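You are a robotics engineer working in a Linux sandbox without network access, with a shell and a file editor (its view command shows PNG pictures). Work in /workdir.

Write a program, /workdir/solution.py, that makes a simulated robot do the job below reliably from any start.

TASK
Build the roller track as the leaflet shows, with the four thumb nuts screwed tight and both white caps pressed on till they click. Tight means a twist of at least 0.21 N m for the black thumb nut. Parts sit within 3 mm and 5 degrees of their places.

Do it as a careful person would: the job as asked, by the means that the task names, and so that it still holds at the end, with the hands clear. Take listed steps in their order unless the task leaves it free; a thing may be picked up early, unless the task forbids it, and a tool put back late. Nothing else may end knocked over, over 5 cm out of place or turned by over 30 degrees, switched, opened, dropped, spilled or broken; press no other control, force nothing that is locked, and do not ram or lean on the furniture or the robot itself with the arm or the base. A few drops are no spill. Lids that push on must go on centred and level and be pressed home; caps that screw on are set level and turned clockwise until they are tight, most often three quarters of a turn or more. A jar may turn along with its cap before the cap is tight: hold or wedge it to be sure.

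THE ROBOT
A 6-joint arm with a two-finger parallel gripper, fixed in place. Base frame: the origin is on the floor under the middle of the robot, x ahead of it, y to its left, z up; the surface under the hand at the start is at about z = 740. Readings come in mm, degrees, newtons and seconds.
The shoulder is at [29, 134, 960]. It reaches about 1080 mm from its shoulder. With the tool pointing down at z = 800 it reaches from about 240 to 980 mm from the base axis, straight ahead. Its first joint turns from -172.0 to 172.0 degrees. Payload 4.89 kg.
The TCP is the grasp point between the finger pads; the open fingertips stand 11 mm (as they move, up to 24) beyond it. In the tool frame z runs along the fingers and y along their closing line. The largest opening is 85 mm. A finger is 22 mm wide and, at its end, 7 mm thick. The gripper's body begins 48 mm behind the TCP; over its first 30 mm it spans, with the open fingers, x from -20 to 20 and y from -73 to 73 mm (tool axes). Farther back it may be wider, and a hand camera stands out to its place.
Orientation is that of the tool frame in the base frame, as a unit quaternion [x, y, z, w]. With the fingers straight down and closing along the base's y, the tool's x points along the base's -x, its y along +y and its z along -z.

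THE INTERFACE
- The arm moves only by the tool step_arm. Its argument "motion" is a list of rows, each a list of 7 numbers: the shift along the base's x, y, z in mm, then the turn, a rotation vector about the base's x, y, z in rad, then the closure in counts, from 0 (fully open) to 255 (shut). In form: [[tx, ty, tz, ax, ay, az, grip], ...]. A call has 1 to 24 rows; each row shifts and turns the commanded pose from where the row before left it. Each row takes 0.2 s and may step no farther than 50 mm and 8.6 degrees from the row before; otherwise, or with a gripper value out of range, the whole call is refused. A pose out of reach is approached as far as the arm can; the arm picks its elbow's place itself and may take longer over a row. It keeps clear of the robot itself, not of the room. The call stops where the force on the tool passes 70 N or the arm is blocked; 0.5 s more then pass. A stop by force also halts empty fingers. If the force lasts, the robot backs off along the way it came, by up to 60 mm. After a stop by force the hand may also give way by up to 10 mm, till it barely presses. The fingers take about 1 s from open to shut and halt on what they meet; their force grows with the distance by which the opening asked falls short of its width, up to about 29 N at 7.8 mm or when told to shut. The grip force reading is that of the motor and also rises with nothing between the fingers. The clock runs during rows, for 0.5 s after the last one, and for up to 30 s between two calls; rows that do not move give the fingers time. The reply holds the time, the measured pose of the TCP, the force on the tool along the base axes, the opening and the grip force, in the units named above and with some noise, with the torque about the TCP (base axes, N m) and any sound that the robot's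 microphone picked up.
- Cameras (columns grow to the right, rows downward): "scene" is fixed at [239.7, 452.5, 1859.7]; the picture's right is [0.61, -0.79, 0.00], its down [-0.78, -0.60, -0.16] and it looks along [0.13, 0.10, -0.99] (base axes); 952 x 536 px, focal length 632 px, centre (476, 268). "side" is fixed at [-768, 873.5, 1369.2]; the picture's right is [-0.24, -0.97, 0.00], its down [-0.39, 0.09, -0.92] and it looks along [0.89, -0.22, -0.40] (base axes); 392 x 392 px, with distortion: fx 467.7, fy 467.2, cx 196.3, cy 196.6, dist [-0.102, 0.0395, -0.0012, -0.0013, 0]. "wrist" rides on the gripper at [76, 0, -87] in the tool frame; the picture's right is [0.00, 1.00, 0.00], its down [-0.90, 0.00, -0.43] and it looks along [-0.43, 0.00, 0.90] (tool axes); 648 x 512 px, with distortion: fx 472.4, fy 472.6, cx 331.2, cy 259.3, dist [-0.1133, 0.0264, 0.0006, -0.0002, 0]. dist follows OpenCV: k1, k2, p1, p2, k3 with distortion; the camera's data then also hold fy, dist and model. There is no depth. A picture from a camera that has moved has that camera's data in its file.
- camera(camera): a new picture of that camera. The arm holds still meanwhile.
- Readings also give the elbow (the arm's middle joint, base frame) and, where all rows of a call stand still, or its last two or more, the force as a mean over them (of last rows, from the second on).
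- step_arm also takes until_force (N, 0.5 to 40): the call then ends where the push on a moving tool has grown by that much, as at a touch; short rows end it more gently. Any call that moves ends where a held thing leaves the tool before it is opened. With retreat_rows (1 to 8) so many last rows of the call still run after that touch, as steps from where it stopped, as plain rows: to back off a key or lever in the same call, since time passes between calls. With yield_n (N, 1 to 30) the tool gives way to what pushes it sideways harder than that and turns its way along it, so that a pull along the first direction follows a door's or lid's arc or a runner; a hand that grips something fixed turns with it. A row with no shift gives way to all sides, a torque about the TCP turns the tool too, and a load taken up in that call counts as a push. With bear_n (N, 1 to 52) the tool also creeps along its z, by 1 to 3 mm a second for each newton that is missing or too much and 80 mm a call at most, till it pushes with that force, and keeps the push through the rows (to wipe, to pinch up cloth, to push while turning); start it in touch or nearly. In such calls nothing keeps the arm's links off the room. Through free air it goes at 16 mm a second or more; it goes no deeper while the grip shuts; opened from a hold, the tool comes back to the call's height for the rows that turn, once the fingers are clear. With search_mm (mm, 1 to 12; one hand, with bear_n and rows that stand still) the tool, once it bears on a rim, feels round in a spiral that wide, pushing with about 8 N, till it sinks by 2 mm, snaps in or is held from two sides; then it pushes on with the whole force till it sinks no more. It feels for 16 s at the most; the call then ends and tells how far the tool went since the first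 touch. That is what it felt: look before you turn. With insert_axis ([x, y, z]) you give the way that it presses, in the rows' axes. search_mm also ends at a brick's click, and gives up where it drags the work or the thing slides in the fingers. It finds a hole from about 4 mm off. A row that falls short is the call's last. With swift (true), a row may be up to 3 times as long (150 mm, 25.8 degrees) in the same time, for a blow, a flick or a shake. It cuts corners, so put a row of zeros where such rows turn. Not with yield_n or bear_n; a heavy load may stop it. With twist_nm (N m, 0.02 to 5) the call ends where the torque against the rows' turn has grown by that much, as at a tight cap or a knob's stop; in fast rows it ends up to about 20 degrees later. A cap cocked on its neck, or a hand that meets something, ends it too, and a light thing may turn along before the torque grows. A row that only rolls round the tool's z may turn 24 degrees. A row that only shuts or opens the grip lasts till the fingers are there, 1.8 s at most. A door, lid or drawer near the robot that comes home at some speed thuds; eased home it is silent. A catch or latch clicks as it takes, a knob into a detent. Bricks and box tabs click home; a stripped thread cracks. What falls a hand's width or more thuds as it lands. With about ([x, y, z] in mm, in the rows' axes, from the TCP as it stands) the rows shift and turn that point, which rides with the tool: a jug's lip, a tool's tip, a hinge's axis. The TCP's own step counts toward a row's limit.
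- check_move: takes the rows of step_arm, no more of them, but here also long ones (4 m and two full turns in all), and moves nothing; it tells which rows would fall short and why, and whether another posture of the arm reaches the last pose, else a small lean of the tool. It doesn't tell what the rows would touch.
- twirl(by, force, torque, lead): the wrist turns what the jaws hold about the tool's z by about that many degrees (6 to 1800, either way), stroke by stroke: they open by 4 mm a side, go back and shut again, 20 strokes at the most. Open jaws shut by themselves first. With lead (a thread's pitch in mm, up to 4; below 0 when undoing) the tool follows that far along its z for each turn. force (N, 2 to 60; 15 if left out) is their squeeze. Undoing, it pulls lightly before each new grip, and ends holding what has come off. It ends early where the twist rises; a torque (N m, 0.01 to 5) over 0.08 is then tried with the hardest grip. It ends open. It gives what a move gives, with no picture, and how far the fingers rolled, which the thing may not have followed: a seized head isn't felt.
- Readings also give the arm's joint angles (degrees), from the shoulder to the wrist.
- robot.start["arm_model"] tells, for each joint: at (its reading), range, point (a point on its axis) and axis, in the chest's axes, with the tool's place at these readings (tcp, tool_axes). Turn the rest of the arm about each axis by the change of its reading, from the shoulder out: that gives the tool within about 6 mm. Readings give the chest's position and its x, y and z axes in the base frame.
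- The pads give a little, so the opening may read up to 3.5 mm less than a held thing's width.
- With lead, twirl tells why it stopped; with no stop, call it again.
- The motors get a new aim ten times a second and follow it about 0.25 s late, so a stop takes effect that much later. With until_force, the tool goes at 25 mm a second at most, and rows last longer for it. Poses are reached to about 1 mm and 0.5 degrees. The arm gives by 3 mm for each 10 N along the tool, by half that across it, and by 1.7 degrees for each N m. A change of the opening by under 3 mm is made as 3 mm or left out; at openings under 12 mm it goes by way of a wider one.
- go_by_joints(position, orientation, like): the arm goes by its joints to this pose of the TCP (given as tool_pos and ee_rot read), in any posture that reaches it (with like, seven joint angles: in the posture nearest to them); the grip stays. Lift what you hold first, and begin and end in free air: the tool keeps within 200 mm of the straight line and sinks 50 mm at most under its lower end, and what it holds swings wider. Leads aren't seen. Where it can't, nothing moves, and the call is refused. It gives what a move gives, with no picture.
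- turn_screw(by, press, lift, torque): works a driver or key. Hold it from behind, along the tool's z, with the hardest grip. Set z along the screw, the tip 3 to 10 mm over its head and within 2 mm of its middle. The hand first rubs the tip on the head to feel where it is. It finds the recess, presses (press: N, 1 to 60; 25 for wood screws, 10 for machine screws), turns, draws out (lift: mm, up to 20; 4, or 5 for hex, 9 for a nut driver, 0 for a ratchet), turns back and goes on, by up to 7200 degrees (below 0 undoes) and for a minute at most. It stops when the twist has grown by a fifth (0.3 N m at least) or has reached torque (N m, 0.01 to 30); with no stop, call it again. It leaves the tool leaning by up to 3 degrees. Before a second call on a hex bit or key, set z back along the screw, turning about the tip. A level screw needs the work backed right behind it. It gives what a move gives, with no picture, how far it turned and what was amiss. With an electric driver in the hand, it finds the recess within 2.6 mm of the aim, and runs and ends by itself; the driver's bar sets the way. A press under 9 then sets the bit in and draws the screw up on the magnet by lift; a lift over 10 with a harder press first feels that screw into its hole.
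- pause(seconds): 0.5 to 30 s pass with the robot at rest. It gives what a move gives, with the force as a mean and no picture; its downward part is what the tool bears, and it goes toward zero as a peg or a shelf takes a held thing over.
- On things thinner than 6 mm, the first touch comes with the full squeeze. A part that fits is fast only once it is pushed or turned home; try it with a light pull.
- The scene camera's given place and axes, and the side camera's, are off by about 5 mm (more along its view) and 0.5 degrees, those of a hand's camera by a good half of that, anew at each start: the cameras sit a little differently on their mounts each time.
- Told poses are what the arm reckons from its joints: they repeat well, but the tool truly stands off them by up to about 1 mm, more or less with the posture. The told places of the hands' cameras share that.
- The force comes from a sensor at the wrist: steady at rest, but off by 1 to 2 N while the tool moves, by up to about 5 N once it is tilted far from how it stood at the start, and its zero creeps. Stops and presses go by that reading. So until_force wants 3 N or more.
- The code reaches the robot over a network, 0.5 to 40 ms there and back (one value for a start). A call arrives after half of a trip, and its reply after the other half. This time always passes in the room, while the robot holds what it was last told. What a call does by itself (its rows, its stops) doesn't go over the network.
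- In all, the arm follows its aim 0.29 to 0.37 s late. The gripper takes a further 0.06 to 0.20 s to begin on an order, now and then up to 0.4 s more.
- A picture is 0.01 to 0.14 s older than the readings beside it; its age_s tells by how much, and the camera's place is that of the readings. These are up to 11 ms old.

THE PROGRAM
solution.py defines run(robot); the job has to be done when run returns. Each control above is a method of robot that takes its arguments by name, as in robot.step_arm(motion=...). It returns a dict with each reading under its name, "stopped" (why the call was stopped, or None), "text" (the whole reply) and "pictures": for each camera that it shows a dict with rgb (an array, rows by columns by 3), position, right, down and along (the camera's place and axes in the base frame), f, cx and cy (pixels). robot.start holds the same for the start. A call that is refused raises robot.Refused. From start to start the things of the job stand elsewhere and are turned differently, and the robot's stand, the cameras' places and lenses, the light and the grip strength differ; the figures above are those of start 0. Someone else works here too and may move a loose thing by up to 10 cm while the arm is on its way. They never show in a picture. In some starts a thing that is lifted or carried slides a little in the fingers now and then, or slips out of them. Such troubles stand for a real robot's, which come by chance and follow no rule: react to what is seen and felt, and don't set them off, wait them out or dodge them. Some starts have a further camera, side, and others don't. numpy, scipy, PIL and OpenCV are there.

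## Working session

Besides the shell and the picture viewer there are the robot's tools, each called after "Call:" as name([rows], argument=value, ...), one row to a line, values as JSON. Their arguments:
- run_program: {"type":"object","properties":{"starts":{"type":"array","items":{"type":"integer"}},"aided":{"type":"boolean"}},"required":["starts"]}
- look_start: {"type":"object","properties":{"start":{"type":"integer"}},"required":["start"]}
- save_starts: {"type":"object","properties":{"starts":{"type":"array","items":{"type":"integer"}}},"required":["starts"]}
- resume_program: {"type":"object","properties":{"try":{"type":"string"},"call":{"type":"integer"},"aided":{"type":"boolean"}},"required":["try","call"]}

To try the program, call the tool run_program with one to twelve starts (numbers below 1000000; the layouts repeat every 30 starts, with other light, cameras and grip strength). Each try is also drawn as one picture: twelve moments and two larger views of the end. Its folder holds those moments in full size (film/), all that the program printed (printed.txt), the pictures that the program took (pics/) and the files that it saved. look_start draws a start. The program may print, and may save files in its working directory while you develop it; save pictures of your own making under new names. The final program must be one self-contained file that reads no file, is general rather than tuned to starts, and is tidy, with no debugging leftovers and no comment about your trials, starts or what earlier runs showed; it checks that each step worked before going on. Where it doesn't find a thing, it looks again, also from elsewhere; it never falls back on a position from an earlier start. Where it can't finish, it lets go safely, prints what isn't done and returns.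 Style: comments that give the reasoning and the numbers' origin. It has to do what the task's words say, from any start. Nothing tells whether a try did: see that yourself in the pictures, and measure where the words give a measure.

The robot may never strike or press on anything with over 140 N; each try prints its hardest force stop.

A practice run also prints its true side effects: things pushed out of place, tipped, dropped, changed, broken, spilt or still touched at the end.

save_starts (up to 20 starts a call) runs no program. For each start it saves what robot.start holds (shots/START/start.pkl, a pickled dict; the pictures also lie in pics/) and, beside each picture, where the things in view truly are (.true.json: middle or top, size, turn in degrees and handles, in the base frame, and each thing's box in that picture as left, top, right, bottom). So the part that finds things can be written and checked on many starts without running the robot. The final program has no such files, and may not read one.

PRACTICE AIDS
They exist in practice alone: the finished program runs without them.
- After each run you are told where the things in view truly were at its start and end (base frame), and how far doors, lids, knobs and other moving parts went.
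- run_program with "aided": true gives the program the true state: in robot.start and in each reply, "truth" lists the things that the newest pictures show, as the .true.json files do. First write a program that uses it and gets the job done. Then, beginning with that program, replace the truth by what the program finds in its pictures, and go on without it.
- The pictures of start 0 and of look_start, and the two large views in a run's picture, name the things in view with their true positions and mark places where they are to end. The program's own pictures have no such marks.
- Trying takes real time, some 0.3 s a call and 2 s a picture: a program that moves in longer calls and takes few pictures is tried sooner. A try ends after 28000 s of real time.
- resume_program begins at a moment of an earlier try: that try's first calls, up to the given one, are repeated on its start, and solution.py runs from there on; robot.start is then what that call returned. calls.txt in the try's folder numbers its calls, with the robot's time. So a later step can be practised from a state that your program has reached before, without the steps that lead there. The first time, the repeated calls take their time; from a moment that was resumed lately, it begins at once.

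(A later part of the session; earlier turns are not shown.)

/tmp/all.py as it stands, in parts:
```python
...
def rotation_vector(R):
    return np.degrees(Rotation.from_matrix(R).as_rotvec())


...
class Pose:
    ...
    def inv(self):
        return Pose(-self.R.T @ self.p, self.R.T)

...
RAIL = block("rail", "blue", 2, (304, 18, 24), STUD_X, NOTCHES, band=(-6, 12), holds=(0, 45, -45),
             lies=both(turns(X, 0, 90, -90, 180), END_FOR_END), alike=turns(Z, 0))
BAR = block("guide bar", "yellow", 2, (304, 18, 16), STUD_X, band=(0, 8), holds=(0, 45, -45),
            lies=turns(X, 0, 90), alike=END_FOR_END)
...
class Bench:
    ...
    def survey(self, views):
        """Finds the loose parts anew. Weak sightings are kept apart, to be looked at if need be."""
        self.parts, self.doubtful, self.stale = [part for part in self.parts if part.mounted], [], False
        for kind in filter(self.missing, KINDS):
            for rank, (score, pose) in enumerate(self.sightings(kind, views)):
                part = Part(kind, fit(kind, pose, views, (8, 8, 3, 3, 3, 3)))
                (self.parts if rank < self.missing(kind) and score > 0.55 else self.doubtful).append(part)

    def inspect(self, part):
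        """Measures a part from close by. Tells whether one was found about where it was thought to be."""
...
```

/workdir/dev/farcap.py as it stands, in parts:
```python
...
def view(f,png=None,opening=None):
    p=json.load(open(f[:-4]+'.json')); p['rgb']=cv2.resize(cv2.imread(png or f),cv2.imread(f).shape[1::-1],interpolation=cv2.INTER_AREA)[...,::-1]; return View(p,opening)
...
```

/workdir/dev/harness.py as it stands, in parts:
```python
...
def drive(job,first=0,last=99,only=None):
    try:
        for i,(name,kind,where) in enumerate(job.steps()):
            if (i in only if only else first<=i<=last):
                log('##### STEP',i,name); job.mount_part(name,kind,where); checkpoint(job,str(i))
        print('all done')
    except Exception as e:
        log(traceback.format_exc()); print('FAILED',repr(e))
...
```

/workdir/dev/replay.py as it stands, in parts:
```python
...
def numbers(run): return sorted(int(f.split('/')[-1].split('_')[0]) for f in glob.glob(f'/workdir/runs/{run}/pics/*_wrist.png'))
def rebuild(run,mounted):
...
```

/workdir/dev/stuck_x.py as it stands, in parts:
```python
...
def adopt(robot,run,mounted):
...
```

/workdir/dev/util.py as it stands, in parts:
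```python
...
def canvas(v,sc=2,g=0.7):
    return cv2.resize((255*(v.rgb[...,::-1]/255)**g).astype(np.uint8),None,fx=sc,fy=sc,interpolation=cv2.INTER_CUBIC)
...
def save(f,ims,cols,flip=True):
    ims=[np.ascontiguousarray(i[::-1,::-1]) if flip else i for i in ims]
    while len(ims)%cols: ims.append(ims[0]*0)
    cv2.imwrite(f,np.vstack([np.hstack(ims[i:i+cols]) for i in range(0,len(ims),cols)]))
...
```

Call:
run_program(starts=[1007,2214,3341,4472,5599,6120,7253,8386,9418,10545,11672,12804])

```text
start 1007: the program ran to its end; ended at 2136 s after 931 calls; force stops 0; side effects: none; picture: runs/052_start1007/film.png
truly, at the start (base frame, mm): notched rail middle [377.0, 759.0, 764.0], turned -135.0 degrees; guide bar middle [303.0, 840.0, 760.0], turned 45.0 degrees; notched rail middle [338.0, 798.0, 764.0], turned 45.0 degrees; guide bar middle [190.0, 932.0, 756.0], turned -96.0 degrees; track roller middle [651.0, 291.0, 766.0], turned 45.0 degrees; track roller middle [690.0, 330.0, 766.0], turned 45.0 degrees; track roller middle [729.0, 368.0, 766.0], turned 45.0 degrees; track roller middle [768.0, 407.0, 766.0], turned 45.0 degrees; track roller middle [807.0, 446.0, 766.0], turned 45.0 degrees; track roller middle [846.0, 485.0, 766.0], turned 45.0 degrees; end stop middle [438.0, 590.0, 775.0], turned 40.0 degrees; black thumb nut middle [366.0, 649.0, 760.0], turned -45.0 degrees; black thumb nut middle [538.0, 405.0, 760.0], turned 135.0 degrees; black thumb nut middle [402.0, 530.0, 760.0], turned -64.0 degrees; black thumb nut middle [317.0, 614.0, 760.0], turned 110.0 degrees; pin cap middle [450.0, 487.0, 760.0], turned 99.0 degrees
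truly, at the end (base frame, mm): notched rail middle [632.0, 702.0, 778.0], turned -45.0 degrees; guide bar middle [632.0, 702.0, 798.0], turned -45.0 degrees; notched rail middle [512.0, 581.0, 778.0], turned 135.0 degrees; guide bar middle [512.0, 581.0, 798.0], turned 135.0 degrees; track roller middle [493.0, 722.0, 782.0], turned 135.0 degrees; track roller middle [523.0, 689.0, 782.0], turned 135.0 degrees; track roller middle [556.0, 658.0, 782.0], turned 135.0 degrees; track roller middle [587.0, 625.0, 782.0], turned 135.0 degrees; track roller middle [620.0, 594.0, 782.0], turned 135.0 degrees; track roller middle [652.0, 563.0, 782.0], turned 135.0 degrees; end stop middle [670.0, 543.0, 789.0], turned -45.0 degrees; black thumb nut middle [533.0, 801.0, 814.0], turned -4.0 degrees; black thumb nut middle [412.0, 681.0, 814.0], turned -70.0 degrees; black thumb nut middle [610.0, 483.0, 814.0], turned 51.0 degrees; black thumb nut middle [731.0, 603.0, 814.0], turned -154.0 degrees; pin cap middle [690.0, 563.0, 821.0], turned 84.0 degrees
far rail: the rail is no longer where it was
far rail: the fingers did not get round the rail
far rail: the fingers did not get round the rail
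far rail: the fingers did not get round the rail
The roller track is built.

start 2214: the program ran to its end; ended at 1875 s after 844 calls; force stops 0; side effects: none; picture: runs/052_start2214/film.png
truly, at the start (base frame, mm): notched rail middle [412.0, 723.0, 764.0], turned -135.0 degrees; guide bar middle [400.0, 852.0, 760.0], turned 43.0 degrees; notched rail middle [373.0, 762.0, 764.0], turned 45.0 degrees; guide bar middle [305.0, 942.0, 757.0], turned -118.0 degrees; track roller middle [687.0, 255.0, 766.0], turned 45.0 degrees; track roller middle [726.0, 294.0, 766.0], turned 45.0 degrees; track roller middle [764.0, 333.0, 766.0], turned 45.0 degrees; track roller middle [803.0, 372.0, 766.0], turned 45.0 degrees; track roller middle [842.0, 411.0, 766.0], turned 45.0 degrees; track roller middle [881.0, 450.0, 766.0], turned 45.0 degrees; end stop middle [582.0, 426.0, 775.0], turned 45.0 degrees; black thumb nut middle [508.0, 508.0, 760.0], turned -43.0 degrees; black thumb nut middle [374.0, 568.0, 760.0], turned -159.0 degrees; black thumb nut middle [457.0, 425.0, 753.0], turned 127.0 degrees; black thumb nut middle [515.0, 438.0, 760.0], turned -45.0 degrees; pin cap middle [607.0, 339.0, 760.0], turned -154.0 degrees
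truly, at the end (base frame, mm): notched rail middle [667.0, 668.0, 778.0], turned -45.0 degrees; guide bar middle [667.0, 668.0, 798.0], turned -45.0 degrees; notched rail middle [547.0, 547.0, 778.0], turned 135.0 degrees; guide bar middle [547.0, 548.0, 798.0], turned 135.0 degrees; track roller middle [528.0, 687.0, 782.0], turned 135.0 degrees; track roller middle [560.0, 656.0, 782.0], turned 135.0 degrees; track roller middle [592.0, 624.0, 782.0], turned 135.0 degrees; track roller middle [624.0, 592.0, 782.0], turned 135.0 degrees; track roller middle [655.0, 560.0, 782.0], turned 135.0 degrees; track roller middle [687.0, 528.0, 782.0], turned 135.0 degrees; end stop middle [706.0, 508.0, 789.0], turned 135.0 degrees; black thumb nut middle [766.0, 568.0, 814.0], turned 76.0 degrees; black thumb nut middle [646.0, 448.0, 814.0], turned -29.0 degrees; black thumb nut middle [568.0, 766.0, 814.0], turned 176.0 degrees; black thumb nut middle [448.0, 646.0, 814.0], turned 101.0 degrees; pin cap middle [686.0, 488.0, 821.0], turned -139.0 degrees
thumb nut 2: the part has slipped out of the fingers
The roller track is built.

start 3341: the program ran to its end; ended at 1778 s after 803 calls; force stops 0; side effects: none; picture: runs/052_start3341/film.png
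truly, at the start (base frame, mm): notched rail middle [377.0, 759.0, 764.0], turned -135.0 degrees; guide bar middle [303.0, 840.0, 760.0], turned 45.0 degrees; notched rail middle [338.0, 798.0, 764.0], turned 45.0 degrees; guide bar middle [285.0, 962.0, 760.0], turned 22.0 degrees; track roller middle [651.0, 291.0, 766.0], turned 45.0 degrees; track roller middle [690.0, 330.0, 766.0], turned 45.0 degrees; track roller middle [729.0, 368.0, 766.0], turned 45.0 degrees; track roller middle [768.0, 407.0, 766.0], turned 45.0 degrees; track roller middle [807.0, 446.0, 766.0], turned 45.0 degrees; track roller middle [846.0, 485.0, 766.0], turned 45.0 degrees; end stop middle [518.0, 395.0, 775.0], turned 124.0 degrees; black thumb nut middle [425.0, 479.0, 760.0], turned -112.0 degrees; black thumb nut middle [405.0, 562.0, 760.0], turned 74.0 degrees; black thumb nut middle [288.0, 594.0, 754.0], turned 180.0 degrees; black thumb nut middle [580.0, 387.0, 760.0], turned 134.0 degrees; pin cap middle [504.0, 438.0, 760.0], turned -131.0 degrees
truly, at the end (base frame, mm): notched rail middle [632.0, 702.0, 778.0], turned -45.0 degrees; guide bar middle [632.0, 702.0, 798.0], turned -45.0 degrees; notched rail middle [512.0, 582.0, 778.0], turned 135.0 degrees; guide bar middle [511.0, 583.0, 798.0], turned -45.0 degrees; track roller middle [494.0, 722.0, 782.0], turned 135.0 degrees; track roller middle [525.0, 690.0, 782.0], turned 135.0 degrees; track roller middle [557.0, 659.0, 782.0], turned 135.0 degrees; track roller middle [588.0, 626.0, 782.0], turned 135.0 degrees; track roller middle [620.0, 595.0, 782.0], turned 135.0 degrees; track roller middle [652.0, 563.0, 782.0], turned 135.0 degrees; end stop middle [670.0, 543.0, 789.0], turned 135.0 degrees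; black thumb nut middle [413.0, 681.0, 814.0], turned 13.0 degrees; black thumb nut middle [731.0, 603.0, 814.0], turned -166.0 degrees; black thumb nut middle [533.0, 801.0, 814.0], turned -99.0 degrees; black thumb nut middle [610.0, 483.0, 814.0], turned -68.0 degrees; pin cap middle [651.0, 523.0, 821.0], turned -127.0 degrees
The roller track is built.

start 4472: the program ran to its end; ended at 1753 s after 782 calls; force stops 0; side effects: none; picture: runs/052_start4472/film.png
truly, at the start (base frame, mm): notched rail middle [412.0, 653.0, 764.0], turned -135.0 degrees; guide bar middle [338.0, 734.0, 760.0], turned 45.0 degrees; notched rail middle [373.0, 692.0, 764.0], turned 45.0 degrees; guide bar middle [276.0, 741.0, 760.0], turned 44.0 degrees; track roller middle [687.0, 185.0, 766.0], turned 45.0 degrees; track roller middle [726.0, 223.0, 766.0], turned 45.0 degrees; track roller middle [764.0, 262.0, 766.0], turned 45.0 degrees; track roller middle [803.0, 301.0, 766.0], turned 45.0 degrees; track roller middle [842.0, 340.0, 766.0], turned 45.0 degrees; track roller middle [881.0, 379.0, 766.0], turned 45.0 degrees; end stop middle [582.0, 356.0, 775.0], turned 45.0 degrees; black thumb nut middle [470.0, 385.0, 760.0], turned 142.0 degrees; black thumb nut middle [413.0, 505.0, 760.0], turned 40.0 degrees; black thumb nut middle [355.0, 529.0, 760.0], turned -125.0 degrees; black thumb nut middle [504.0, 334.0, 760.0], turned 161.0 degrees; pin cap middle [452.0, 435.0, 760.0], turned -104.0 degrees
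truly, at the end (base frame, mm): notched rail middle [667.0, 597.0, 778.0], turned -45.0 degrees; guide bar middle [547.0, 477.0, 798.0], turned -45.0 degrees; notched rail middle [546.0, 476.0, 778.0], turned 135.0 degrees; guide bar middle [667.0, 597.0, 798.0], turned -45.0 degrees; track roller middle [527.0, 617.0, 782.0], turned 135.0 degrees; track roller middle [560.0, 586.0, 782.0], turned 135.0 degrees; track roller middle [591.0, 553.0, 782.0], turned 135.0 degrees; track roller middle [622.0, 521.0, 782.0], turned 135.0 degrees; track roller middle [656.0, 490.0, 782.0], turned 135.0 degrees; track roller middle [687.0, 458.0, 782.0], turned 135.0 degrees; end stop middle [706.0, 438.0, 789.0], turned 135.0 degrees; black thumb nut middle [646.0, 377.0, 814.0], turned -102.0 degrees; black thumb nut middle [568.0, 696.0, 814.0], turned 143.0 degrees; black thumb nut middle [766.0, 498.0, 814.0], turned -19.0 degrees; black thumb nut middle [448.0, 575.0, 814.0], turned -54.0 degrees; pin cap middle [686.0, 418.0, 821.0], turned -113.0 degrees
thumb nut 4: the part has slipped out of the fingers
The roller track is built.

start 5599: the program ran to its end; ended at 1710 s after 776 calls; force stops 0; side effects: none; picture: runs/052_start5599/film.png
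truly, at the start (base frame, mm): notched rail middle [377.0, 688.0, 764.0], turned -135.0 degrees; guide bar middle [298.0, 899.0, 760.0], turned -137.0 degrees; notched rail middle [338.0, 727.0, 764.0], turned 45.0 degrees; guide bar middle [264.0, 808.0, 760.0], turned 45.0 degrees; track roller middle [651.0, 220.0, 766.0], turned 45.0 degrees; track roller middle [690.0, 259.0, 766.0], turned 45.0 degrees; track roller middle [729.0, 298.0, 766.0], turned 45.0 degrees; track roller middle [768.0, 337.0, 766.0], turned 45.0 degrees; track roller middle [807.0, 375.0, 766.0], turned 45.0 degrees; track roller middle [846.0, 414.0, 766.0], turned 45.0 degrees; end stop middle [440.0, 414.0, 775.0], turned 58.0 degrees; black thumb nut middle [366.0, 554.0, 760.0], turned 68.0 degrees; black thumb nut middle [420.0, 515.0, 760.0], turned -108.0 degrees; black thumb nut middle [571.0, 308.0, 760.0], turned -114.0 degrees; black thumb nut middle [474.0, 457.0, 760.0], turned -4.0 degrees; pin cap middle [549.0, 387.0, 760.0], turned -139.0 degrees
truly, at the end (base frame, mm): notched rail middle [631.0, 631.0, 778.0], turned -45.0 degrees; guide bar middle [511.0, 511.0, 798.0], turned 135.0 degrees; notched rail middle [510.0, 510.0, 778.0], turned 135.0 degrees; guide bar middle [630.0, 631.0, 798.0], turned -45.0 degrees; track roller middle [492.0, 651.0, 782.0], turned 135.0 degrees; track roller middle [523.0, 619.0, 782.0], turned 135.0 degrees; track roller middle [555.0, 587.0, 782.0], turned 135.0 degrees; track roller middle [588.0, 556.0, 782.0], turned 135.0 degrees; track roller middle [619.0, 524.0, 782.0], turned 135.0 degrees; track roller middle [650.0, 491.0, 782.0], turned 135.0 degrees; end stop middle [670.0, 473.0, 789.0], turned 135.0 degrees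; black thumb nut middle [532.0, 730.0, 814.0], turned -166.0 degrees; black thumb nut middle [730.0, 532.0, 814.0], turned 1.0 degrees; black thumb nut middle [412.0, 610.0, 814.0], turned 70.0 degrees; black thumb nut middle [610.0, 412.0, 814.0], turned 120.0 degrees; pin cap middle [650.0, 452.0, 821.0], turned -135.0 degrees
roller 4: the part has slipped out of the fingers
The roller track is built.

start 6120: the program ran to its end; ended at 2102 s after 931 calls; force stops 0; side effects: none; picture: runs/052_start6120/film.png
truly, at the start (base frame, mm): notched rail middle [306.0, 688.0, 764.0], turned -135.0 degrees; guide bar middle [191.0, 731.0, 760.0], turned -136.0 degrees; notched rail middle [267.0, 727.0, 764.0], turned 45.0 degrees; guide bar middle [207.0, 868.0, 760.0], turned -147.0 degrees; track roller middle [581.0, 220.0, 766.0], turned 45.0 degrees; track roller middle [619.0, 259.0, 766.0], turned 45.0 degrees; track roller middle [658.0, 298.0, 766.0], turned 45.0 degrees; track roller middle [697.0, 337.0, 766.0], turned 45.0 degrees; track roller middle [736.0, 375.0, 766.0], turned 45.0 degrees; track roller middle [775.0, 414.0, 766.0], turned 45.0 degrees; end stop middle [438.0, 448.0, 775.0], turned -147.0 degrees; black thumb nut middle [290.0, 441.0, 755.0], turned -51.0 degrees; black thumb nut middle [330.0, 515.0, 760.0], turned -28.0 degrees; black thumb nut middle [244.0, 521.0, 760.0], turned -172.0 degrees; black thumb nut middle [374.0, 436.0, 760.0], turned -45.0 degrees; pin cap middle [491.0, 286.0, 760.0], turned 89.0 degrees
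truly, at the end (base frame, mm): notched rail middle [441.0, 511.0, 778.0], turned 135.0 degrees; guide bar middle [561.0, 631.0, 798.0], turned 135.0 degrees; notched rail middle [562.0, 631.0, 778.0], turned -45.0 degrees; guide bar middle [441.0, 511.0, 798.0], turned 135.0 degrees; track roller middle [422.0, 651.0, 782.0], turned 135.0 degrees; track roller middle [453.0, 618.0, 782.0], turned 135.0 degrees; track roller middle [486.0, 588.0, 782.0], turned 135.0 degrees; track roller middle [517.0, 556.0, 782.0], turned 135.0 degrees; track roller middle [549.0, 524.0, 782.0], turned 135.0 degrees; track roller middle [581.0, 492.0, 782.0], turned 135.0 degrees; end stop middle [600.0, 473.0, 789.0], turned 135.0 degrees; black thumb nut middle [462.0, 730.0, 814.0], turned 115.0 degrees; black thumb nut middle [660.0, 532.0, 814.0], turned 88.0 degrees; black thumb nut middle [540.0, 412.0, 814.0], turned -76.0 degrees; black thumb nut middle [342.0, 610.0, 814.0], turned 96.0 degrees; pin cap middle [580.0, 453.0, 821.0], turned 115.0 degrees
far rail: the rail is no longer where it was
near rail: the part has slipped out of the fingers
roller 2: the part has slipped out of the fingers
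roller 5: the part has slipped out of the fingers
The roller track is built.

start 7253: the program ran to its end; ended at 1729 s after 808 calls; force stops 0; side effects: none; picture: runs/052_start7253/film.png
truly, at the start (base frame, mm): notched rail middle [306.0, 688.0, 764.0], turned -135.0 degrees; guide bar middle [221.0, 742.0, 760.0], turned -132.0 degrees; notched rail middle [267.0, 727.0, 764.0], turned 45.0 degrees; guide bar middle [250.0, 882.0, 760.0], turned -132.0 degrees; track roller middle [581.0, 220.0, 766.0], turned 45.0 degrees; track roller middle [619.0, 259.0, 766.0], turned 45.0 degrees; track roller middle [658.0, 298.0, 766.0], turned 45.0 degrees; track roller middle [697.0, 337.0, 766.0], turned 45.0 degrees; track roller middle [736.0, 375.0, 766.0], turned 45.0 degrees; track roller middle [775.0, 414.0, 766.0], turned 45.0 degrees; end stop middle [250.0, 527.0, 775.0], turned 146.0 degrees; black thumb nut middle [421.0, 448.0, 760.0], turned -140.0 degrees; black thumb nut middle [313.0, 472.0, 760.0], turned 15.0 degrees; black thumb nut middle [369.0, 505.0, 760.0], turned -45.0 degrees; black thumb nut middle [349.0, 407.0, 760.0], turned -33.0 degrees; pin cap middle [509.0, 318.0, 760.0], turned 46.0 degrees
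truly, at the end (base frame, mm): notched rail middle [561.0, 631.0, 778.0], turned -45.0 degrees; guide bar middle [561.0, 630.0, 798.0], turned 135.0 degrees; notched rail middle [440.0, 511.0, 778.0], turned 135.0 degrees; guide bar middle [440.0, 511.0, 798.0], turned 135.0 degrees; track roller middle [422.0, 651.0, 782.0], turned 135.0 degrees; track roller middle [453.0, 619.0, 782.0], turned 135.0 degrees; track roller middle [485.0, 588.0, 782.0], turned 135.0 degrees; track roller middle [517.0, 556.0, 782.0], turned 135.0 degrees; track roller middle [549.0, 524.0, 782.0], turned 135.0 degrees; track roller middle [581.0, 492.0, 782.0], turned 135.0 degrees; end stop middle [600.0, 473.0, 789.0], turned 135.0 degrees; black thumb nut middle [660.0, 532.0, 814.0], turned -39.0 degrees; black thumb nut middle [539.0, 412.0, 814.0], turned 130.0 degrees; black thumb nut middle [462.0, 730.0, 814.0], turned 90.0 degrees; black thumb nut middle [342.0, 610.0, 814.0], turned 130.0 degrees; pin cap middle [619.0, 492.0, 821.0], turned 49.0 degrees
thumb nut 1: the thumb nut is no longer where it was
The roller track is built.

start 8386: the program ran to its end; ended at 1749 s after 792 calls; force stops 0; side effects: none; picture: runs/052_start8386/film.png
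truly, at the start (base frame, mm): notched rail middle [271.0, 723.0, 764.0], turned -135.0 degrees; guide bar middle [73.0, 871.0, 749.0], turned -129.0 degrees; notched rail middle [232.0, 762.0, 764.0], turned 45.0 degrees; guide bar middle [145.0, 786.0, 760.0], turned -117.0 degrees; track roller middle [545.0, 255.0, 766.0], turned 45.0 degrees; track roller middle [584.0, 294.0, 766.0], turned 45.0 degrees; track roller middle [623.0, 333.0, 766.0], turned 45.0 degrees; track roller middle [662.0, 372.0, 766.0], turned 45.0 degrees; track roller middle [701.0, 411.0, 766.0], turned 45.0 degrees; track roller middle [740.0, 450.0, 766.0], turned 45.0 degrees; end stop middle [441.0, 426.0, 775.0], turned 45.0 degrees; black thumb nut middle [276.0, 583.0, 760.0], turned -136.0 degrees; black thumb nut middle [255.0, 524.0, 760.0], turned 80.0 degrees; black thumb nut middle [373.0, 486.0, 760.0], turned -124.0 degrees; black thumb nut middle [203.0, 555.0, 760.0], turned 109.0 degrees; pin cap middle [518.0, 402.0, 760.0], turned -126.0 degrees
truly, at the end (base frame, mm): notched rail middle [525.0, 667.0, 778.0], turned -45.0 degrees; guide bar middle [406.0, 547.0, 798.0], turned -45.0 degrees; notched rail middle [405.0, 546.0, 778.0], turned 135.0 degrees; guide bar middle [525.0, 667.0, 798.0], turned -45.0 degrees; track roller middle [387.0, 687.0, 782.0], turned 135.0 degrees; track roller middle [418.0, 655.0, 782.0], turned 135.0 degrees; track roller middle [449.0, 623.0, 782.0], turned 135.0 degrees; track roller middle [481.0, 591.0, 782.0], turned 135.0 degrees; track roller middle [513.0, 560.0, 782.0], turned 135.0 degrees; track roller middle [545.0, 528.0, 782.0], turned 135.0 degrees; end stop middle [565.0, 508.0, 789.0], turned 135.0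 degrees; black thumb nut middle [426.0, 766.0, 814.0], turned -13.0 degrees; black thumb nut middle [306.0, 646.0, 814.0], turned -160.0 degrees; black thumb nut middle [624.0, 568.0, 814.0], turned -5.0 degrees; black thumb nut middle [504.0, 448.0, 814.0], turned -154.0 degrees; pin cap middle [544.0, 488.0, 821.0], turned -179.0 degrees
near guide bar: the fingers did not get round the guide bar
The roller track is built.

start 9418: the program ran to its end; ended at 1729 s after 756 calls; force stops 0; side effects: none; picture: runs/052_start9418/film.png
truly, at the start (base frame, mm): notched rail middle [306.0, 688.0, 764.0], turned -135.0 degrees; guide bar middle [232.0, 769.0, 760.0], turned 45.0 degrees; notched rail middle [267.0, 727.0, 764.0], turned 45.0 degrees; guide bar middle [96.0, 824.0, 757.0], turned 81.0 degrees; track roller middle [581.0, 220.0, 766.0], turned 45.0 degrees; track roller middle [619.0, 259.0, 766.0], turned 45.0 degrees; track roller middle [658.0, 298.0, 766.0], turned 45.0 degrees; track roller middle [697.0, 337.0, 766.0], turned 45.0 degrees; track roller middle [736.0, 375.0, 766.0], turned 45.0 degrees; track roller middle [775.0, 414.0, 766.0], turned 45.0 degrees; end stop middle [445.0, 392.0, 775.0], turned 31.0 degrees; black thumb nut middle [352.0, 511.0, 760.0], turned -136.0 degrees; black thumb nut middle [284.0, 491.0, 760.0], turned -29.0 degrees; black thumb nut middle [239.0, 547.0, 760.0], turned 138.0 degrees; black thumb nut middle [508.0, 339.0, 760.0], turned -178.0 degrees; pin cap middle [608.0, 420.0, 760.0], turned -32.0 degrees
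truly, at the end (base frame, mm): notched rail middle [561.0, 631.0, 778.0], turned -45.0 degrees; guide bar middle [562.0, 632.0, 798.0], turned -45.0 degrees; notched rail middle [440.0, 512.0, 778.0], turned 135.0 degrees; guide bar middle [440.0, 512.0, 798.0], turned -45.0 degrees; track roller middle [421.0, 651.0, 782.0], turned 134.0 degrees; track roller middle [453.0, 619.0, 782.0], turned 135.0 degrees; track roller middle [485.0, 588.0, 782.0], turned 135.0 degrees; track roller middle [517.0, 556.0, 782.0], turned 135.0 degrees; track roller middle [548.0, 523.0, 782.0], turned 134.0 degrees; track roller middle [580.0, 492.0, 782.0], turned 135.0 degrees; end stop middle [600.0, 473.0, 789.0], turned -45.0 degrees; black thumb nut middle [462.0, 730.0, 814.0], turned -1.0 degrees; black thumb nut middle [342.0, 610.0, 814.0], turned 108.0 degrees; black thumb nut middle [660.0, 532.0, 814.0], turned -121.0 degrees; black thumb nut middle [540.0, 412.0, 814.0], turned -35.0 degrees; pin cap middle [580.0, 452.0, 821.0], turned 35.0 degrees
The roller track is built.

start 10545: the program ran to its end; ended at 1790 s after 784 calls; force stops 0; side effects: none; picture: runs/052_start10545/film.png
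truly, at the start (base frame, mm): notched rail middle [342.0, 723.0, 764.0], turned -135.0 degrees; guide bar middle [221.0, 939.0, 755.0], turned -124.0 degrees; notched rail middle [303.0, 762.0, 764.0], turned 45.0 degrees; guide bar middle [289.0, 807.0, 760.0], turned 45.0 degrees; track roller middle [616.0, 255.0, 766.0], turned 45.0 degrees; track roller middle [655.0, 294.0, 766.0], turned 45.0 degrees; track roller middle [694.0, 333.0, 766.0], turned 45.0 degrees; track roller middle [733.0, 372.0, 766.0], turned 45.0 degrees; track roller middle [771.0, 411.0, 766.0], turned 45.0 degrees; track roller middle [810.0, 450.0, 766.0], turned 45.0 degrees; end stop middle [503.0, 380.0, 775.0], turned -44.0 degrees; black thumb nut middle [432.0, 435.0, 760.0], turned 123.0 degrees; black thumb nut middle [284.0, 550.0, 760.0], turned -114.0 degrees; black thumb nut middle [469.0, 476.0, 760.0], turned -177.0 degrees; black thumb nut middle [371.0, 462.0, 760.0], turned 65.0 degrees; pin cap middle [339.0, 533.0, 760.0], turned 155.0 degrees
truly, at the end (base frame, mm): notched rail middle [596.0, 668.0, 778.0], turned -45.0 degrees; guide bar middle [476.0, 547.0, 798.0], turned 135.0 degrees; notched rail middle [475.0, 547.0, 778.0], turned 135.0 degrees; guide bar middle [597.0, 666.0, 798.0], turned -45.0 degrees; track roller middle [456.0, 688.0, 782.0], turned 135.0 degrees; track roller middle [489.0, 656.0, 782.0], turned 135.0 degrees; track roller middle [519.0, 623.0, 782.0], turned 135.0 degrees; track roller middle [552.0, 592.0, 782.0], turned 135.0 degrees; track roller middle [584.0, 560.0, 782.0], turned 135.0 degrees; track roller middle [616.0, 528.0, 782.0], turned 135.0 degrees; end stop middle [635.0, 508.0, 789.0], turned -45.0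 degrees; black thumb nut middle [575.0, 448.0, 814.0], turned -124.0 degrees; black thumb nut middle [695.0, 568.0, 814.0], turned -5.0 degrees; black thumb nut middle [497.0, 766.0, 814.0], turned -38.0 degrees; black thumb nut middle [377.0, 646.0, 814.0], turned -158.0 degrees; pin cap middle [655.0, 528.0, 821.0], turned 142.0 degrees
far rail: the rail is no longer where it was
The roller track is built.

start 11672: the program ran to its end; ended at 1628 s after 741 calls; force stops 0; side effects: none; picture: runs/052_start11672/film.png
truly, at the start (base frame, mm): notched rail middle [412.0, 653.0, 764.0], turned -135.0 degrees; guide bar middle [338.0, 734.0, 760.0], turned 45.0 degrees; notched rail middle [373.0, 692.0, 764.0], turned 45.0 degrees; guide bar middle [276.0, 741.0, 760.0], turned 44.0 degrees; track roller middle [687.0, 185.0, 766.0], turned 45.0 degrees; track roller middle [726.0, 223.0, 766.0], turned 45.0 degrees; track roller middle [764.0, 262.0, 766.0], turned 45.0 degrees; track roller middle [803.0, 301.0, 766.0], turned 45.0 degrees; track roller middle [842.0, 340.0, 766.0], turned 45.0 degrees; track roller middle [881.0, 379.0, 766.0], turned 45.0 degrees; end stop middle [582.0, 356.0, 775.0], turned 45.0 degrees; black thumb nut middle [470.0, 385.0, 760.0], turned 142.0 degrees; black thumb nut middle [413.0, 505.0, 760.0], turned 40.0 degrees; black thumb nut middle [355.0, 529.0, 760.0], turned -125.0 degrees; black thumb nut middle [504.0, 334.0, 760.0], turned 161.0 degrees; pin cap middle [452.0, 435.0, 760.0], turned -104.0 degrees
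truly, at the end (base frame, mm): notched rail middle [667.0, 596.0, 778.0], turned -45.0 degrees; guide bar middle [546.0, 476.0, 798.0], turned -45.0 degrees; notched rail middle [547.0, 475.0, 778.0], turned 135.0 degrees; guide bar middle [667.0, 596.0, 798.0], turned -45.0 degrees; track roller middle [527.0, 615.0, 782.0], turned 135.0 degrees; track roller middle [559.0, 583.0, 782.0], turned 135.0 degrees; track roller middle [591.0, 551.0, 782.0], turned 135.0 degrees; track roller middle [622.0, 519.0, 782.0], turned 135.0 degrees; track roller middle [655.0, 488.0, 782.0], turned 135.0 degrees; track roller middle [687.0, 456.0, 782.0], turned 135.0 degrees; end stop middle [706.0, 437.0, 789.0], turned 135.0 degrees; black thumb nut middle [645.0, 377.0, 814.0], turned -97.0 degrees; black thumb nut middle [568.0, 695.0, 814.0], turned 168.0 degrees; black thumb nut middle [766.0, 497.0, 814.0], turned -16.0 degrees; black thumb nut middle [448.0, 575.0, 814.0], turned -40.0 degrees; pin cap middle [686.0, 417.0, 821.0], turned -99.0 degrees
The roller track is built.

start 12804: the program ran to its end; ended at 1897 s after 870 calls; force stops 0; side effects: none; picture: runs/052_start12804/film.png
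truly, at the start (base frame, mm): notched rail middle [412.0, 723.0, 764.0], turned -135.0 degrees; guide bar middle [400.0, 852.0, 760.0], turned 43.0 degrees; notched rail middle [373.0, 762.0, 764.0], turned 45.0 degrees; guide bar middle [305.0, 942.0, 757.0], turned -118.0 degrees; track roller middle [687.0, 255.0, 766.0], turned 45.0 degrees; track roller middle [726.0, 294.0, 766.0], turned 45.0 degrees; track roller middle [764.0, 333.0, 766.0], turned 45.0 degrees; track roller middle [803.0, 372.0, 766.0], turned 45.0 degrees; track roller middle [842.0, 411.0, 766.0], turned 45.0 degrees; track roller middle [881.0, 450.0, 766.0], turned 45.0 degrees; end stop middle [582.0, 426.0, 775.0], turned 45.0 degrees; black thumb nut middle [508.0, 508.0, 760.0], turned -43.0 degrees; black thumb nut middle [374.0, 568.0, 760.0], turned -159.0 degrees; black thumb nut middle [457.0, 425.0, 753.0], turned 127.0 degrees; black thumb nut middle [515.0, 438.0, 760.0], turned -45.0 degrees; pin cap middle [607.0, 339.0, 760.0], turned -154.0 degrees
truly, at the end (base frame, mm): notched rail middle [667.0, 668.0, 778.0], turned -45.0 degrees; guide bar middle [666.0, 666.0, 798.0], turned -45.0 degrees; notched rail middle [546.0, 547.0, 778.0], turned 135.0 degrees; guide bar middle [547.0, 548.0, 798.0], turned 135.0 degrees; track roller middle [528.0, 688.0, 782.0], turned 135.0 degrees; track roller middle [559.0, 656.0, 782.0], turned 135.0 degrees; track roller middle [591.0, 624.0, 782.0], turned 135.0 degrees; track roller middle [623.0, 592.0, 782.0], turned 135.0 degrees; track roller middle [655.0, 560.0, 782.0], turned 135.0 degrees; track roller middle [686.0, 529.0, 782.0], turned 135.0 degrees; end stop middle [706.0, 509.0, 789.0], turned 135.0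 degrees; black thumb nut middle [766.0, 568.0, 814.0], turned 72.0 degrees; black thumb nut middle [646.0, 448.0, 814.0], turned -47.0 degrees; black thumb nut middle [568.0, 766.0, 814.0], turned 174.0 degrees; black thumb nut middle [448.0, 646.0, 814.0], turned 98.0 degrees; pin cap middle [686.0, 488.0, 821.0], turned -130.0 degrees
far rail: the part has slipped out of the fingers
The roller track is built.
```

```bash
cd /workdir && cat dev/caps.py dev/farcap.py; python dev/farcap.py 052 1007:670,543 2214:706,508 3341:670,543 4472:706,438 5599:670,473 6120:600,473 7253:600,473 8386:565,508 9418:600,473 10545:635,508 11672:706,437 12804:706,509; cp /tmp/ends.png /tmp/ends_far.png; python dev/caps.py 052
```

```text
# For each try of a run: the stop in the picture taken with the last cap in hand, and in the last picture.
import sys,glob,cv2,numpy as np
ims=[]
for d in sorted(glob.glob(f'/workdir/runs/{sys.argv[1]}_start*')):
    fs=sorted(glob.glob(d+'/pics/*_wrist.png'),key=lambda f:int(f.split('/')[-1].split('_')[0]))
    pair=[]
    for f in fs[-2:]:
        im=cv2.imread(f)[::-1,::-1]; b,g,r=[im[...,i].astype(float)+5 for i in range(3)]
        m=((r/g>2)&(r/b>2)&(r>40)).astype(np.uint8)
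        n,l,st,c=cv2.connectedComponentsWithStats(cv2.dilate(m,np.ones((41,41),np.uint8)))
        k=1+np.argmax(st[1:,4]) if n>1 else 0; cx,cy=st[k,0]+st[k,2]/2,st[k,1]+st[k,3]/2; h=max(st[k,2:4].max()/2,90)
        M=np.array([[80/h,0,80-80/h*cx],[0,80/h,80-80/h*cy]])
        pair.append(cv2.warpAffine((255*(im/255)**0.75).astype(np.uint8),M,(160,160),flags=cv2.INTER_AREA))
    o=np.hstack(pair); cv2.putText(o,d.split('start')[-1],(5,20),0,0.7,(0,255,255),2); ims.append(o)
while len(ims)%4: ims.append(ims[0]*0)
cv2.imwrite('/tmp/ends.png',np.vstack([np.hstack(ims[i:i+4]) for i in range(0,len(ims),4)]))
# farcap.py RUN start:x,y ... (the stop's true end place): crops at the stop in the last scene frame and late wrist pictures
import sys; sys.path.insert(0,'/workdir/dev')
from util import *
def view(f,png=None,opening=None):
    p=json.load(open(f[:-4]+'.json')); p['rgb']=cv2.resize(cv2.imread(png or f),cv2.imread(f).shape[1::-1],interpolation=cv2.INTER_AREA)[...,::-1]; return View(p,opening)
def crop(v,P,half):
    c=v.project(P); h=half*v.f[0]/np.linalg.norm(P-v.pose.p); M=np.array([[80/h,0,80-80/h*c[0]],[0,80/h,80-80/h*c[1]]])
    return cv2.warpAffine((255*(v.rgb[...,::-1]/255)**0.75).astype(np.uint8),M,(160,160),flags=cv2.INTER_CUBIC)
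ims=[]
for a in sys.argv[2:]:
    s,xy=a.split(':'); d=f'/workdir/runs/{sys.argv[1]}_start{s}'; P=np.array([*map(float,xy.split(',')),821]); far=P+[20,20,0]
    f=sorted(glob.glob(d+'/pics/*_scene.png'))[0]; last=sorted(glob.glob(d+'/film/*.png'))[-1]
    o=[crop(view(f,last),P,70)]
    fs=sorted(glob.glob(d+'/pics/*_wrist.png'),key=lambda f:int(f.split('/')[-1].split('_')[0]))[-6:]
    vs=[view(f,opening=85) for f in fs]; vs=[v for v in vs if sample(v.free,v.project(far)[None,None])[0,0]>0]
    o.append(crop(vs[-1],P,70) if vs else o[0]*0)
    o=np.hstack(o); cv2.putText(o,s,(5,20),0,0.7,(0,255,255),2); ims.append(o)
save('/tmp/ends.png',ims,3,flip=False)
```

View /tmp/ends_far.png

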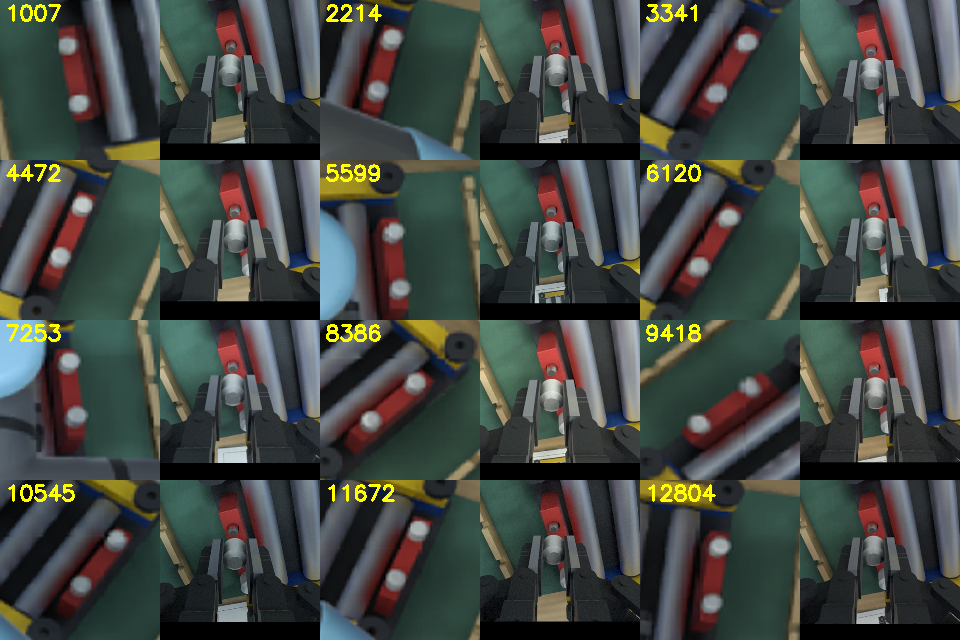

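View /tmp/ends.png

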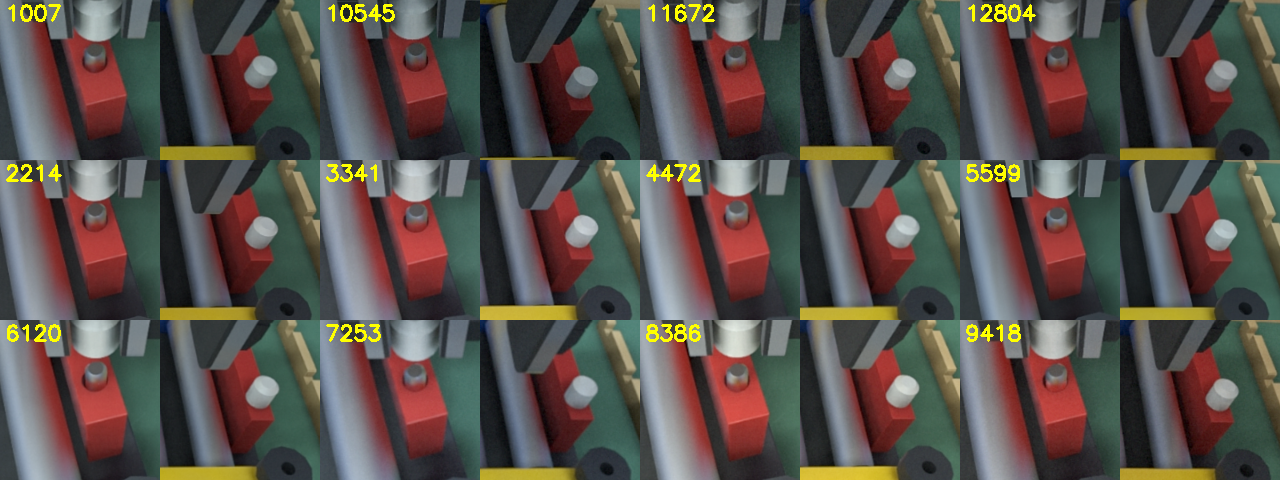

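```bash
cd /workdir && cat > /tmp/r1007.py <<'EOF'
import sys; sys.path.insert(0,'/workdir/dev')
from replay import *
run='052_start1007'; job=rebuild(run,0); ns=numbers(run)
cams=[l.split()[0] for l in open(f'/workdir/runs/{run}/calls.txt') if 'camera' in l]
L=lambda p:(job.table.inv()@p)
for c,n in list(zip(cams,ns[1:]))[11:85]:
    v=job.view(n); print(f'{c}/{n}', L(v.tool).p.round(0), end=' | ')
EOF
python /tmp/r1007.py
```

```text
30/37 [  -0. -106.  190.] | 32/40 [-152. -106.  145.] | 34/42 [-210.  -13.  158.] | 37/46 [-294.  -97.  137.] | 39/49 [-220.  -55.   61.] | 43/54 [  -0. -106.  191.] | 45/56 [ 49.  17. 157.] | 47/58 [-46.  38. 165.] | 50/62 [ 48. 107. 162.] | 53/66 [ 303. -169.  291.] | 55/68 [ 162. -172.  291.] | 57/70 [  12. -172.  291.] | 59/73 [-141. -167.  291.] | 61/75 [-286. -160.  290.] | 63/77 [-413. -171.  284.] | 65/80 [-189. -136.  144.] | 67/82 [-246.  -41.  158.] | 70/86 [-330. -125.  134.] | 72/89 [-248. -131.   66.] | 83/101 [   0. -105.  190.] | 85/104 [ 50.  17. 157.] | 87/106 [-46.  36. 165.] | 90/109 [ 48. 108. 162.] | 93/113 [ 303. -169.  292.] | 95/115 [ 161. -172.  291.] | 97/117 [  11. -172.  291.] | 99/119 [-140. -167.  291.] | 101/121 [-286. -161.  291.] | 103/124 [-412. -171.  284.] | 105/127 [-188. -136.  144.] | 107/129 [-246.  -42.  159.] | 110/132 [-330. -126.  135.] | 112/135 [-249. -129.   65.] | 123/147 [  -0. -106.  190.] | 125/149 [ 50.  17. 157.] | 127/151 [-46.  36. 165.] | 130/154 [ 48. 108. 162.] | 133/158 [ 304. -169.  290.] | 135/160 [ 161. -172.  291.] | 137/162 [  11. -172.  291.] | 139/164 [-140. -166.  291.] | 141/166 [-286. -161.  291.] | 143/168 [-412. -171.  284.] | 145/171 [-189. -137.  145.] | 147/173 [-245.  -42.  158.] | 150/176 [-329. -126.  134.] | 152/179 [-248.  -85.   66.] | 163/190 [   0. -106.  190.]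 | 165/193 [ 50.  17. 157.] | 167/195 [-46.  36. 164.] | 170/198 [ 49. 108. 162.] | 173/201 [ 302. -168.  292.] | 175/204 [ 161. -172.  291.] | 177/206 [  11. -173.  291.] | 179/208 [-140. -167.  291.] | 181/210 [-286. -161.  290.] | 183/212 [-413. -170.  285.] | 185/215 [-189. -136.  144.] | 187/217 [-246.  -42.  159.] | 190/220 [-329. -127.  135.] | 193/224 [-209. -108.  142.] | 195/226 [-260.  -24.  156.] | 198/229 [-347.  -99.  134.] | 200/231 [-257. -225.   71.] | 212/244 [-169. -136.  142.] | 214/246 [-230.  -31.  158.] | 217/250 [-309. -126.  134.] | 219/252 [-236.  -85.   61.] | 227/261 [-0. 85. 93.] | 236/270 [ 49.  18. 157.] | 238/272 [-45.  36. 164.] | 241/275 [ 47. 109. 164.] | 244/279 [  -0. -107.  189.] | 246/281 [-208.   -4.  144.] | 
```

```bash
cd /workdir && cat > /tmp/r1007.py <<'EOF'
import sys; sys.path.insert(0,'/workdir/dev')
from replay import *
run='052_start1007'; job=rebuild(run,0)
L=lambda p:(job.table.inv()@p)
ov=[job.view(n) for n in (66,68,70,73,75,77)]; cl=[job.view(n) for n in (80,82,86)]
job.survey(ov)
for p in job.parts+job.doubtful:
    if p.kind in (RAIL,BAR): print('?' if p in job.doubtful else ' ',p.kind.name,L(p.pose).p,rotation_vector(L(p.pose).R))
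job.close_views=lambda k,p: cl
part=min([p for p in job.parts if p.kind is RAIL],key=lambda p:-L(p.pose).p[0])
print(job.inspect(part),L(part.pose).p,rotation_vector(L(part.pose).R))
save('/tmp/o.png',[canvas(cl[1],1),canvas(job.view(89),1)],2)
EOF
python /tmp/r1007.py; cp solution.py /tmp/keep.py; cat > solution.py <<'EOF'
import sys; sys.path.insert(0,'/workdir/dev')
from stuck_x import *
def run(robot):
    job=adopt(robot,'052_start1007',0); job.stale=True
    drive(job,0,0)
EOF
```

```text
  rail [-256.34  -84.66   -1.14] [ 0.53  0.8  89.49]
  rail [-274.87  -54.6   -11.42] [ 0.17 -6.11 89.41]
  guide bar [-330.08  -50.45   -4.81] [ 0.91  1.01 89.96]
  guide bar [-475.03  -64.8    -9.57] [ -4.53   0.14 129.29]
? guide bar [-330.21 -188.32   -4.79] [ 0.99  0.96 89.93]
? guide bar [-395.19 -162.42   -2.35] [ -4.29   0.28 129.27]
True [-256.42  -84.54   -1.65] [ 0.07  0.06 89.48]
```

View /tmp/o.png

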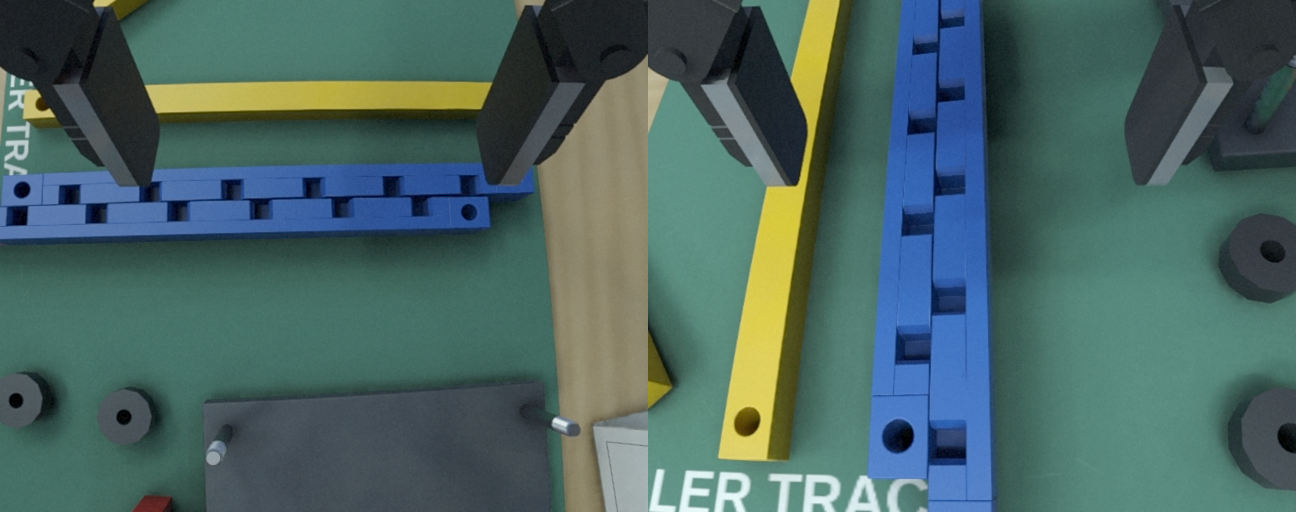

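Call:
resume_program(try="052_start1007", call=43, aided=true)

```text
start 1007: the program ran to its end; ended at 1163 s after 462 calls; force stops 0; side effects: none; picture: runs/053_start1007/film.png
truly, at the start (base frame, mm): notched rail middle [377.0, 759.0, 764.0], turned -135.0 degrees; guide bar middle [303.0, 840.0, 760.0], turned 45.0 degrees; notched rail middle [338.0, 798.0, 764.0], turned 45.0 degrees; guide bar middle [190.0, 932.0, 756.0], turned -96.0 degrees; track roller middle [651.0, 291.0, 766.0], turned 45.0 degrees; track roller middle [690.0, 330.0, 766.0], turned 45.0 degrees; track roller middle [729.0, 368.0, 766.0], turned 45.0 degrees; track roller middle [768.0, 407.0, 766.0], turned 45.0 degrees; track roller middle [807.0, 446.0, 766.0], turned 45.0 degrees; track roller middle [846.0, 485.0, 766.0], turned 45.0 degrees; end stop middle [438.0, 590.0, 775.0], turned 40.0 degrees; black thumb nut middle [366.0, 649.0, 760.0], turned -45.0 degrees; black thumb nut middle [538.0, 405.0, 760.0], turned 135.0 degrees; black thumb nut middle [402.0, 530.0, 760.0], turned -64.0 degrees; black thumb nut middle [317.0, 614.0, 760.0], turned 110.0 degrees; pin cap middle [450.0, 487.0, 760.0], turned 99.0 degrees
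truly, at the end (base frame, mm): notched rail middle [330.0, 763.0, 764.0], turned -135.0 degrees; guide bar middle [303.0, 840.0, 760.0], turned 45.0 degrees; notched rail middle [338.0, 798.0, 764.0], turned 45.0 degrees; guide bar middle [190.0, 932.0, 756.0], turned -96.0 degrees; track roller middle [651.0, 291.0, 766.0], turned 45.0 degrees; track roller middle [690.0, 330.0, 766.0], turned 45.0 degrees; track roller middle [729.0, 368.0, 766.0], turned 45.0 degrees; track roller middle [768.0, 407.0, 766.0], turned 45.0 degrees; track roller middle [807.0, 446.0, 766.0], turned 45.0 degrees; track roller middle [846.0, 485.0, 766.0], turned 45.0 degrees; end stop middle [438.0, 590.0, 775.0], turned 40.0 degrees; black thumb nut middle [366.0, 649.0, 760.0], turned -45.0 degrees; black thumb nut middle [538.0, 405.0, 760.0], turned 135.0 degrees; black thumb nut middle [402.0, 530.0, 760.0], turned -64.0 degrees; black thumb nut middle [317.0, 614.0, 760.0], turned 110.0 degrees; pin cap middle [450.0, 487.0, 760.0], turned 99.0 degrees
far rail: the fingers did not get round the rail
far rail: the fingers did not get round the rail
far rail: the fingers did not get round the rail
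far rail: the fingers did not get round the rail
far rail: the fingers did not get round the rail
far rail: the fingers did not get round the rail
far rail: the fingers did not get round the rail
far rail: the fingers did not get round the rail
far rail: the fingers did not get round the rail
far rail: the fingers did not get round the rail
far rail: the fingers did not get round the rail
far rail: the fingers did not get round the rail
FAILED Trouble('the far rail could not be fitted')
```

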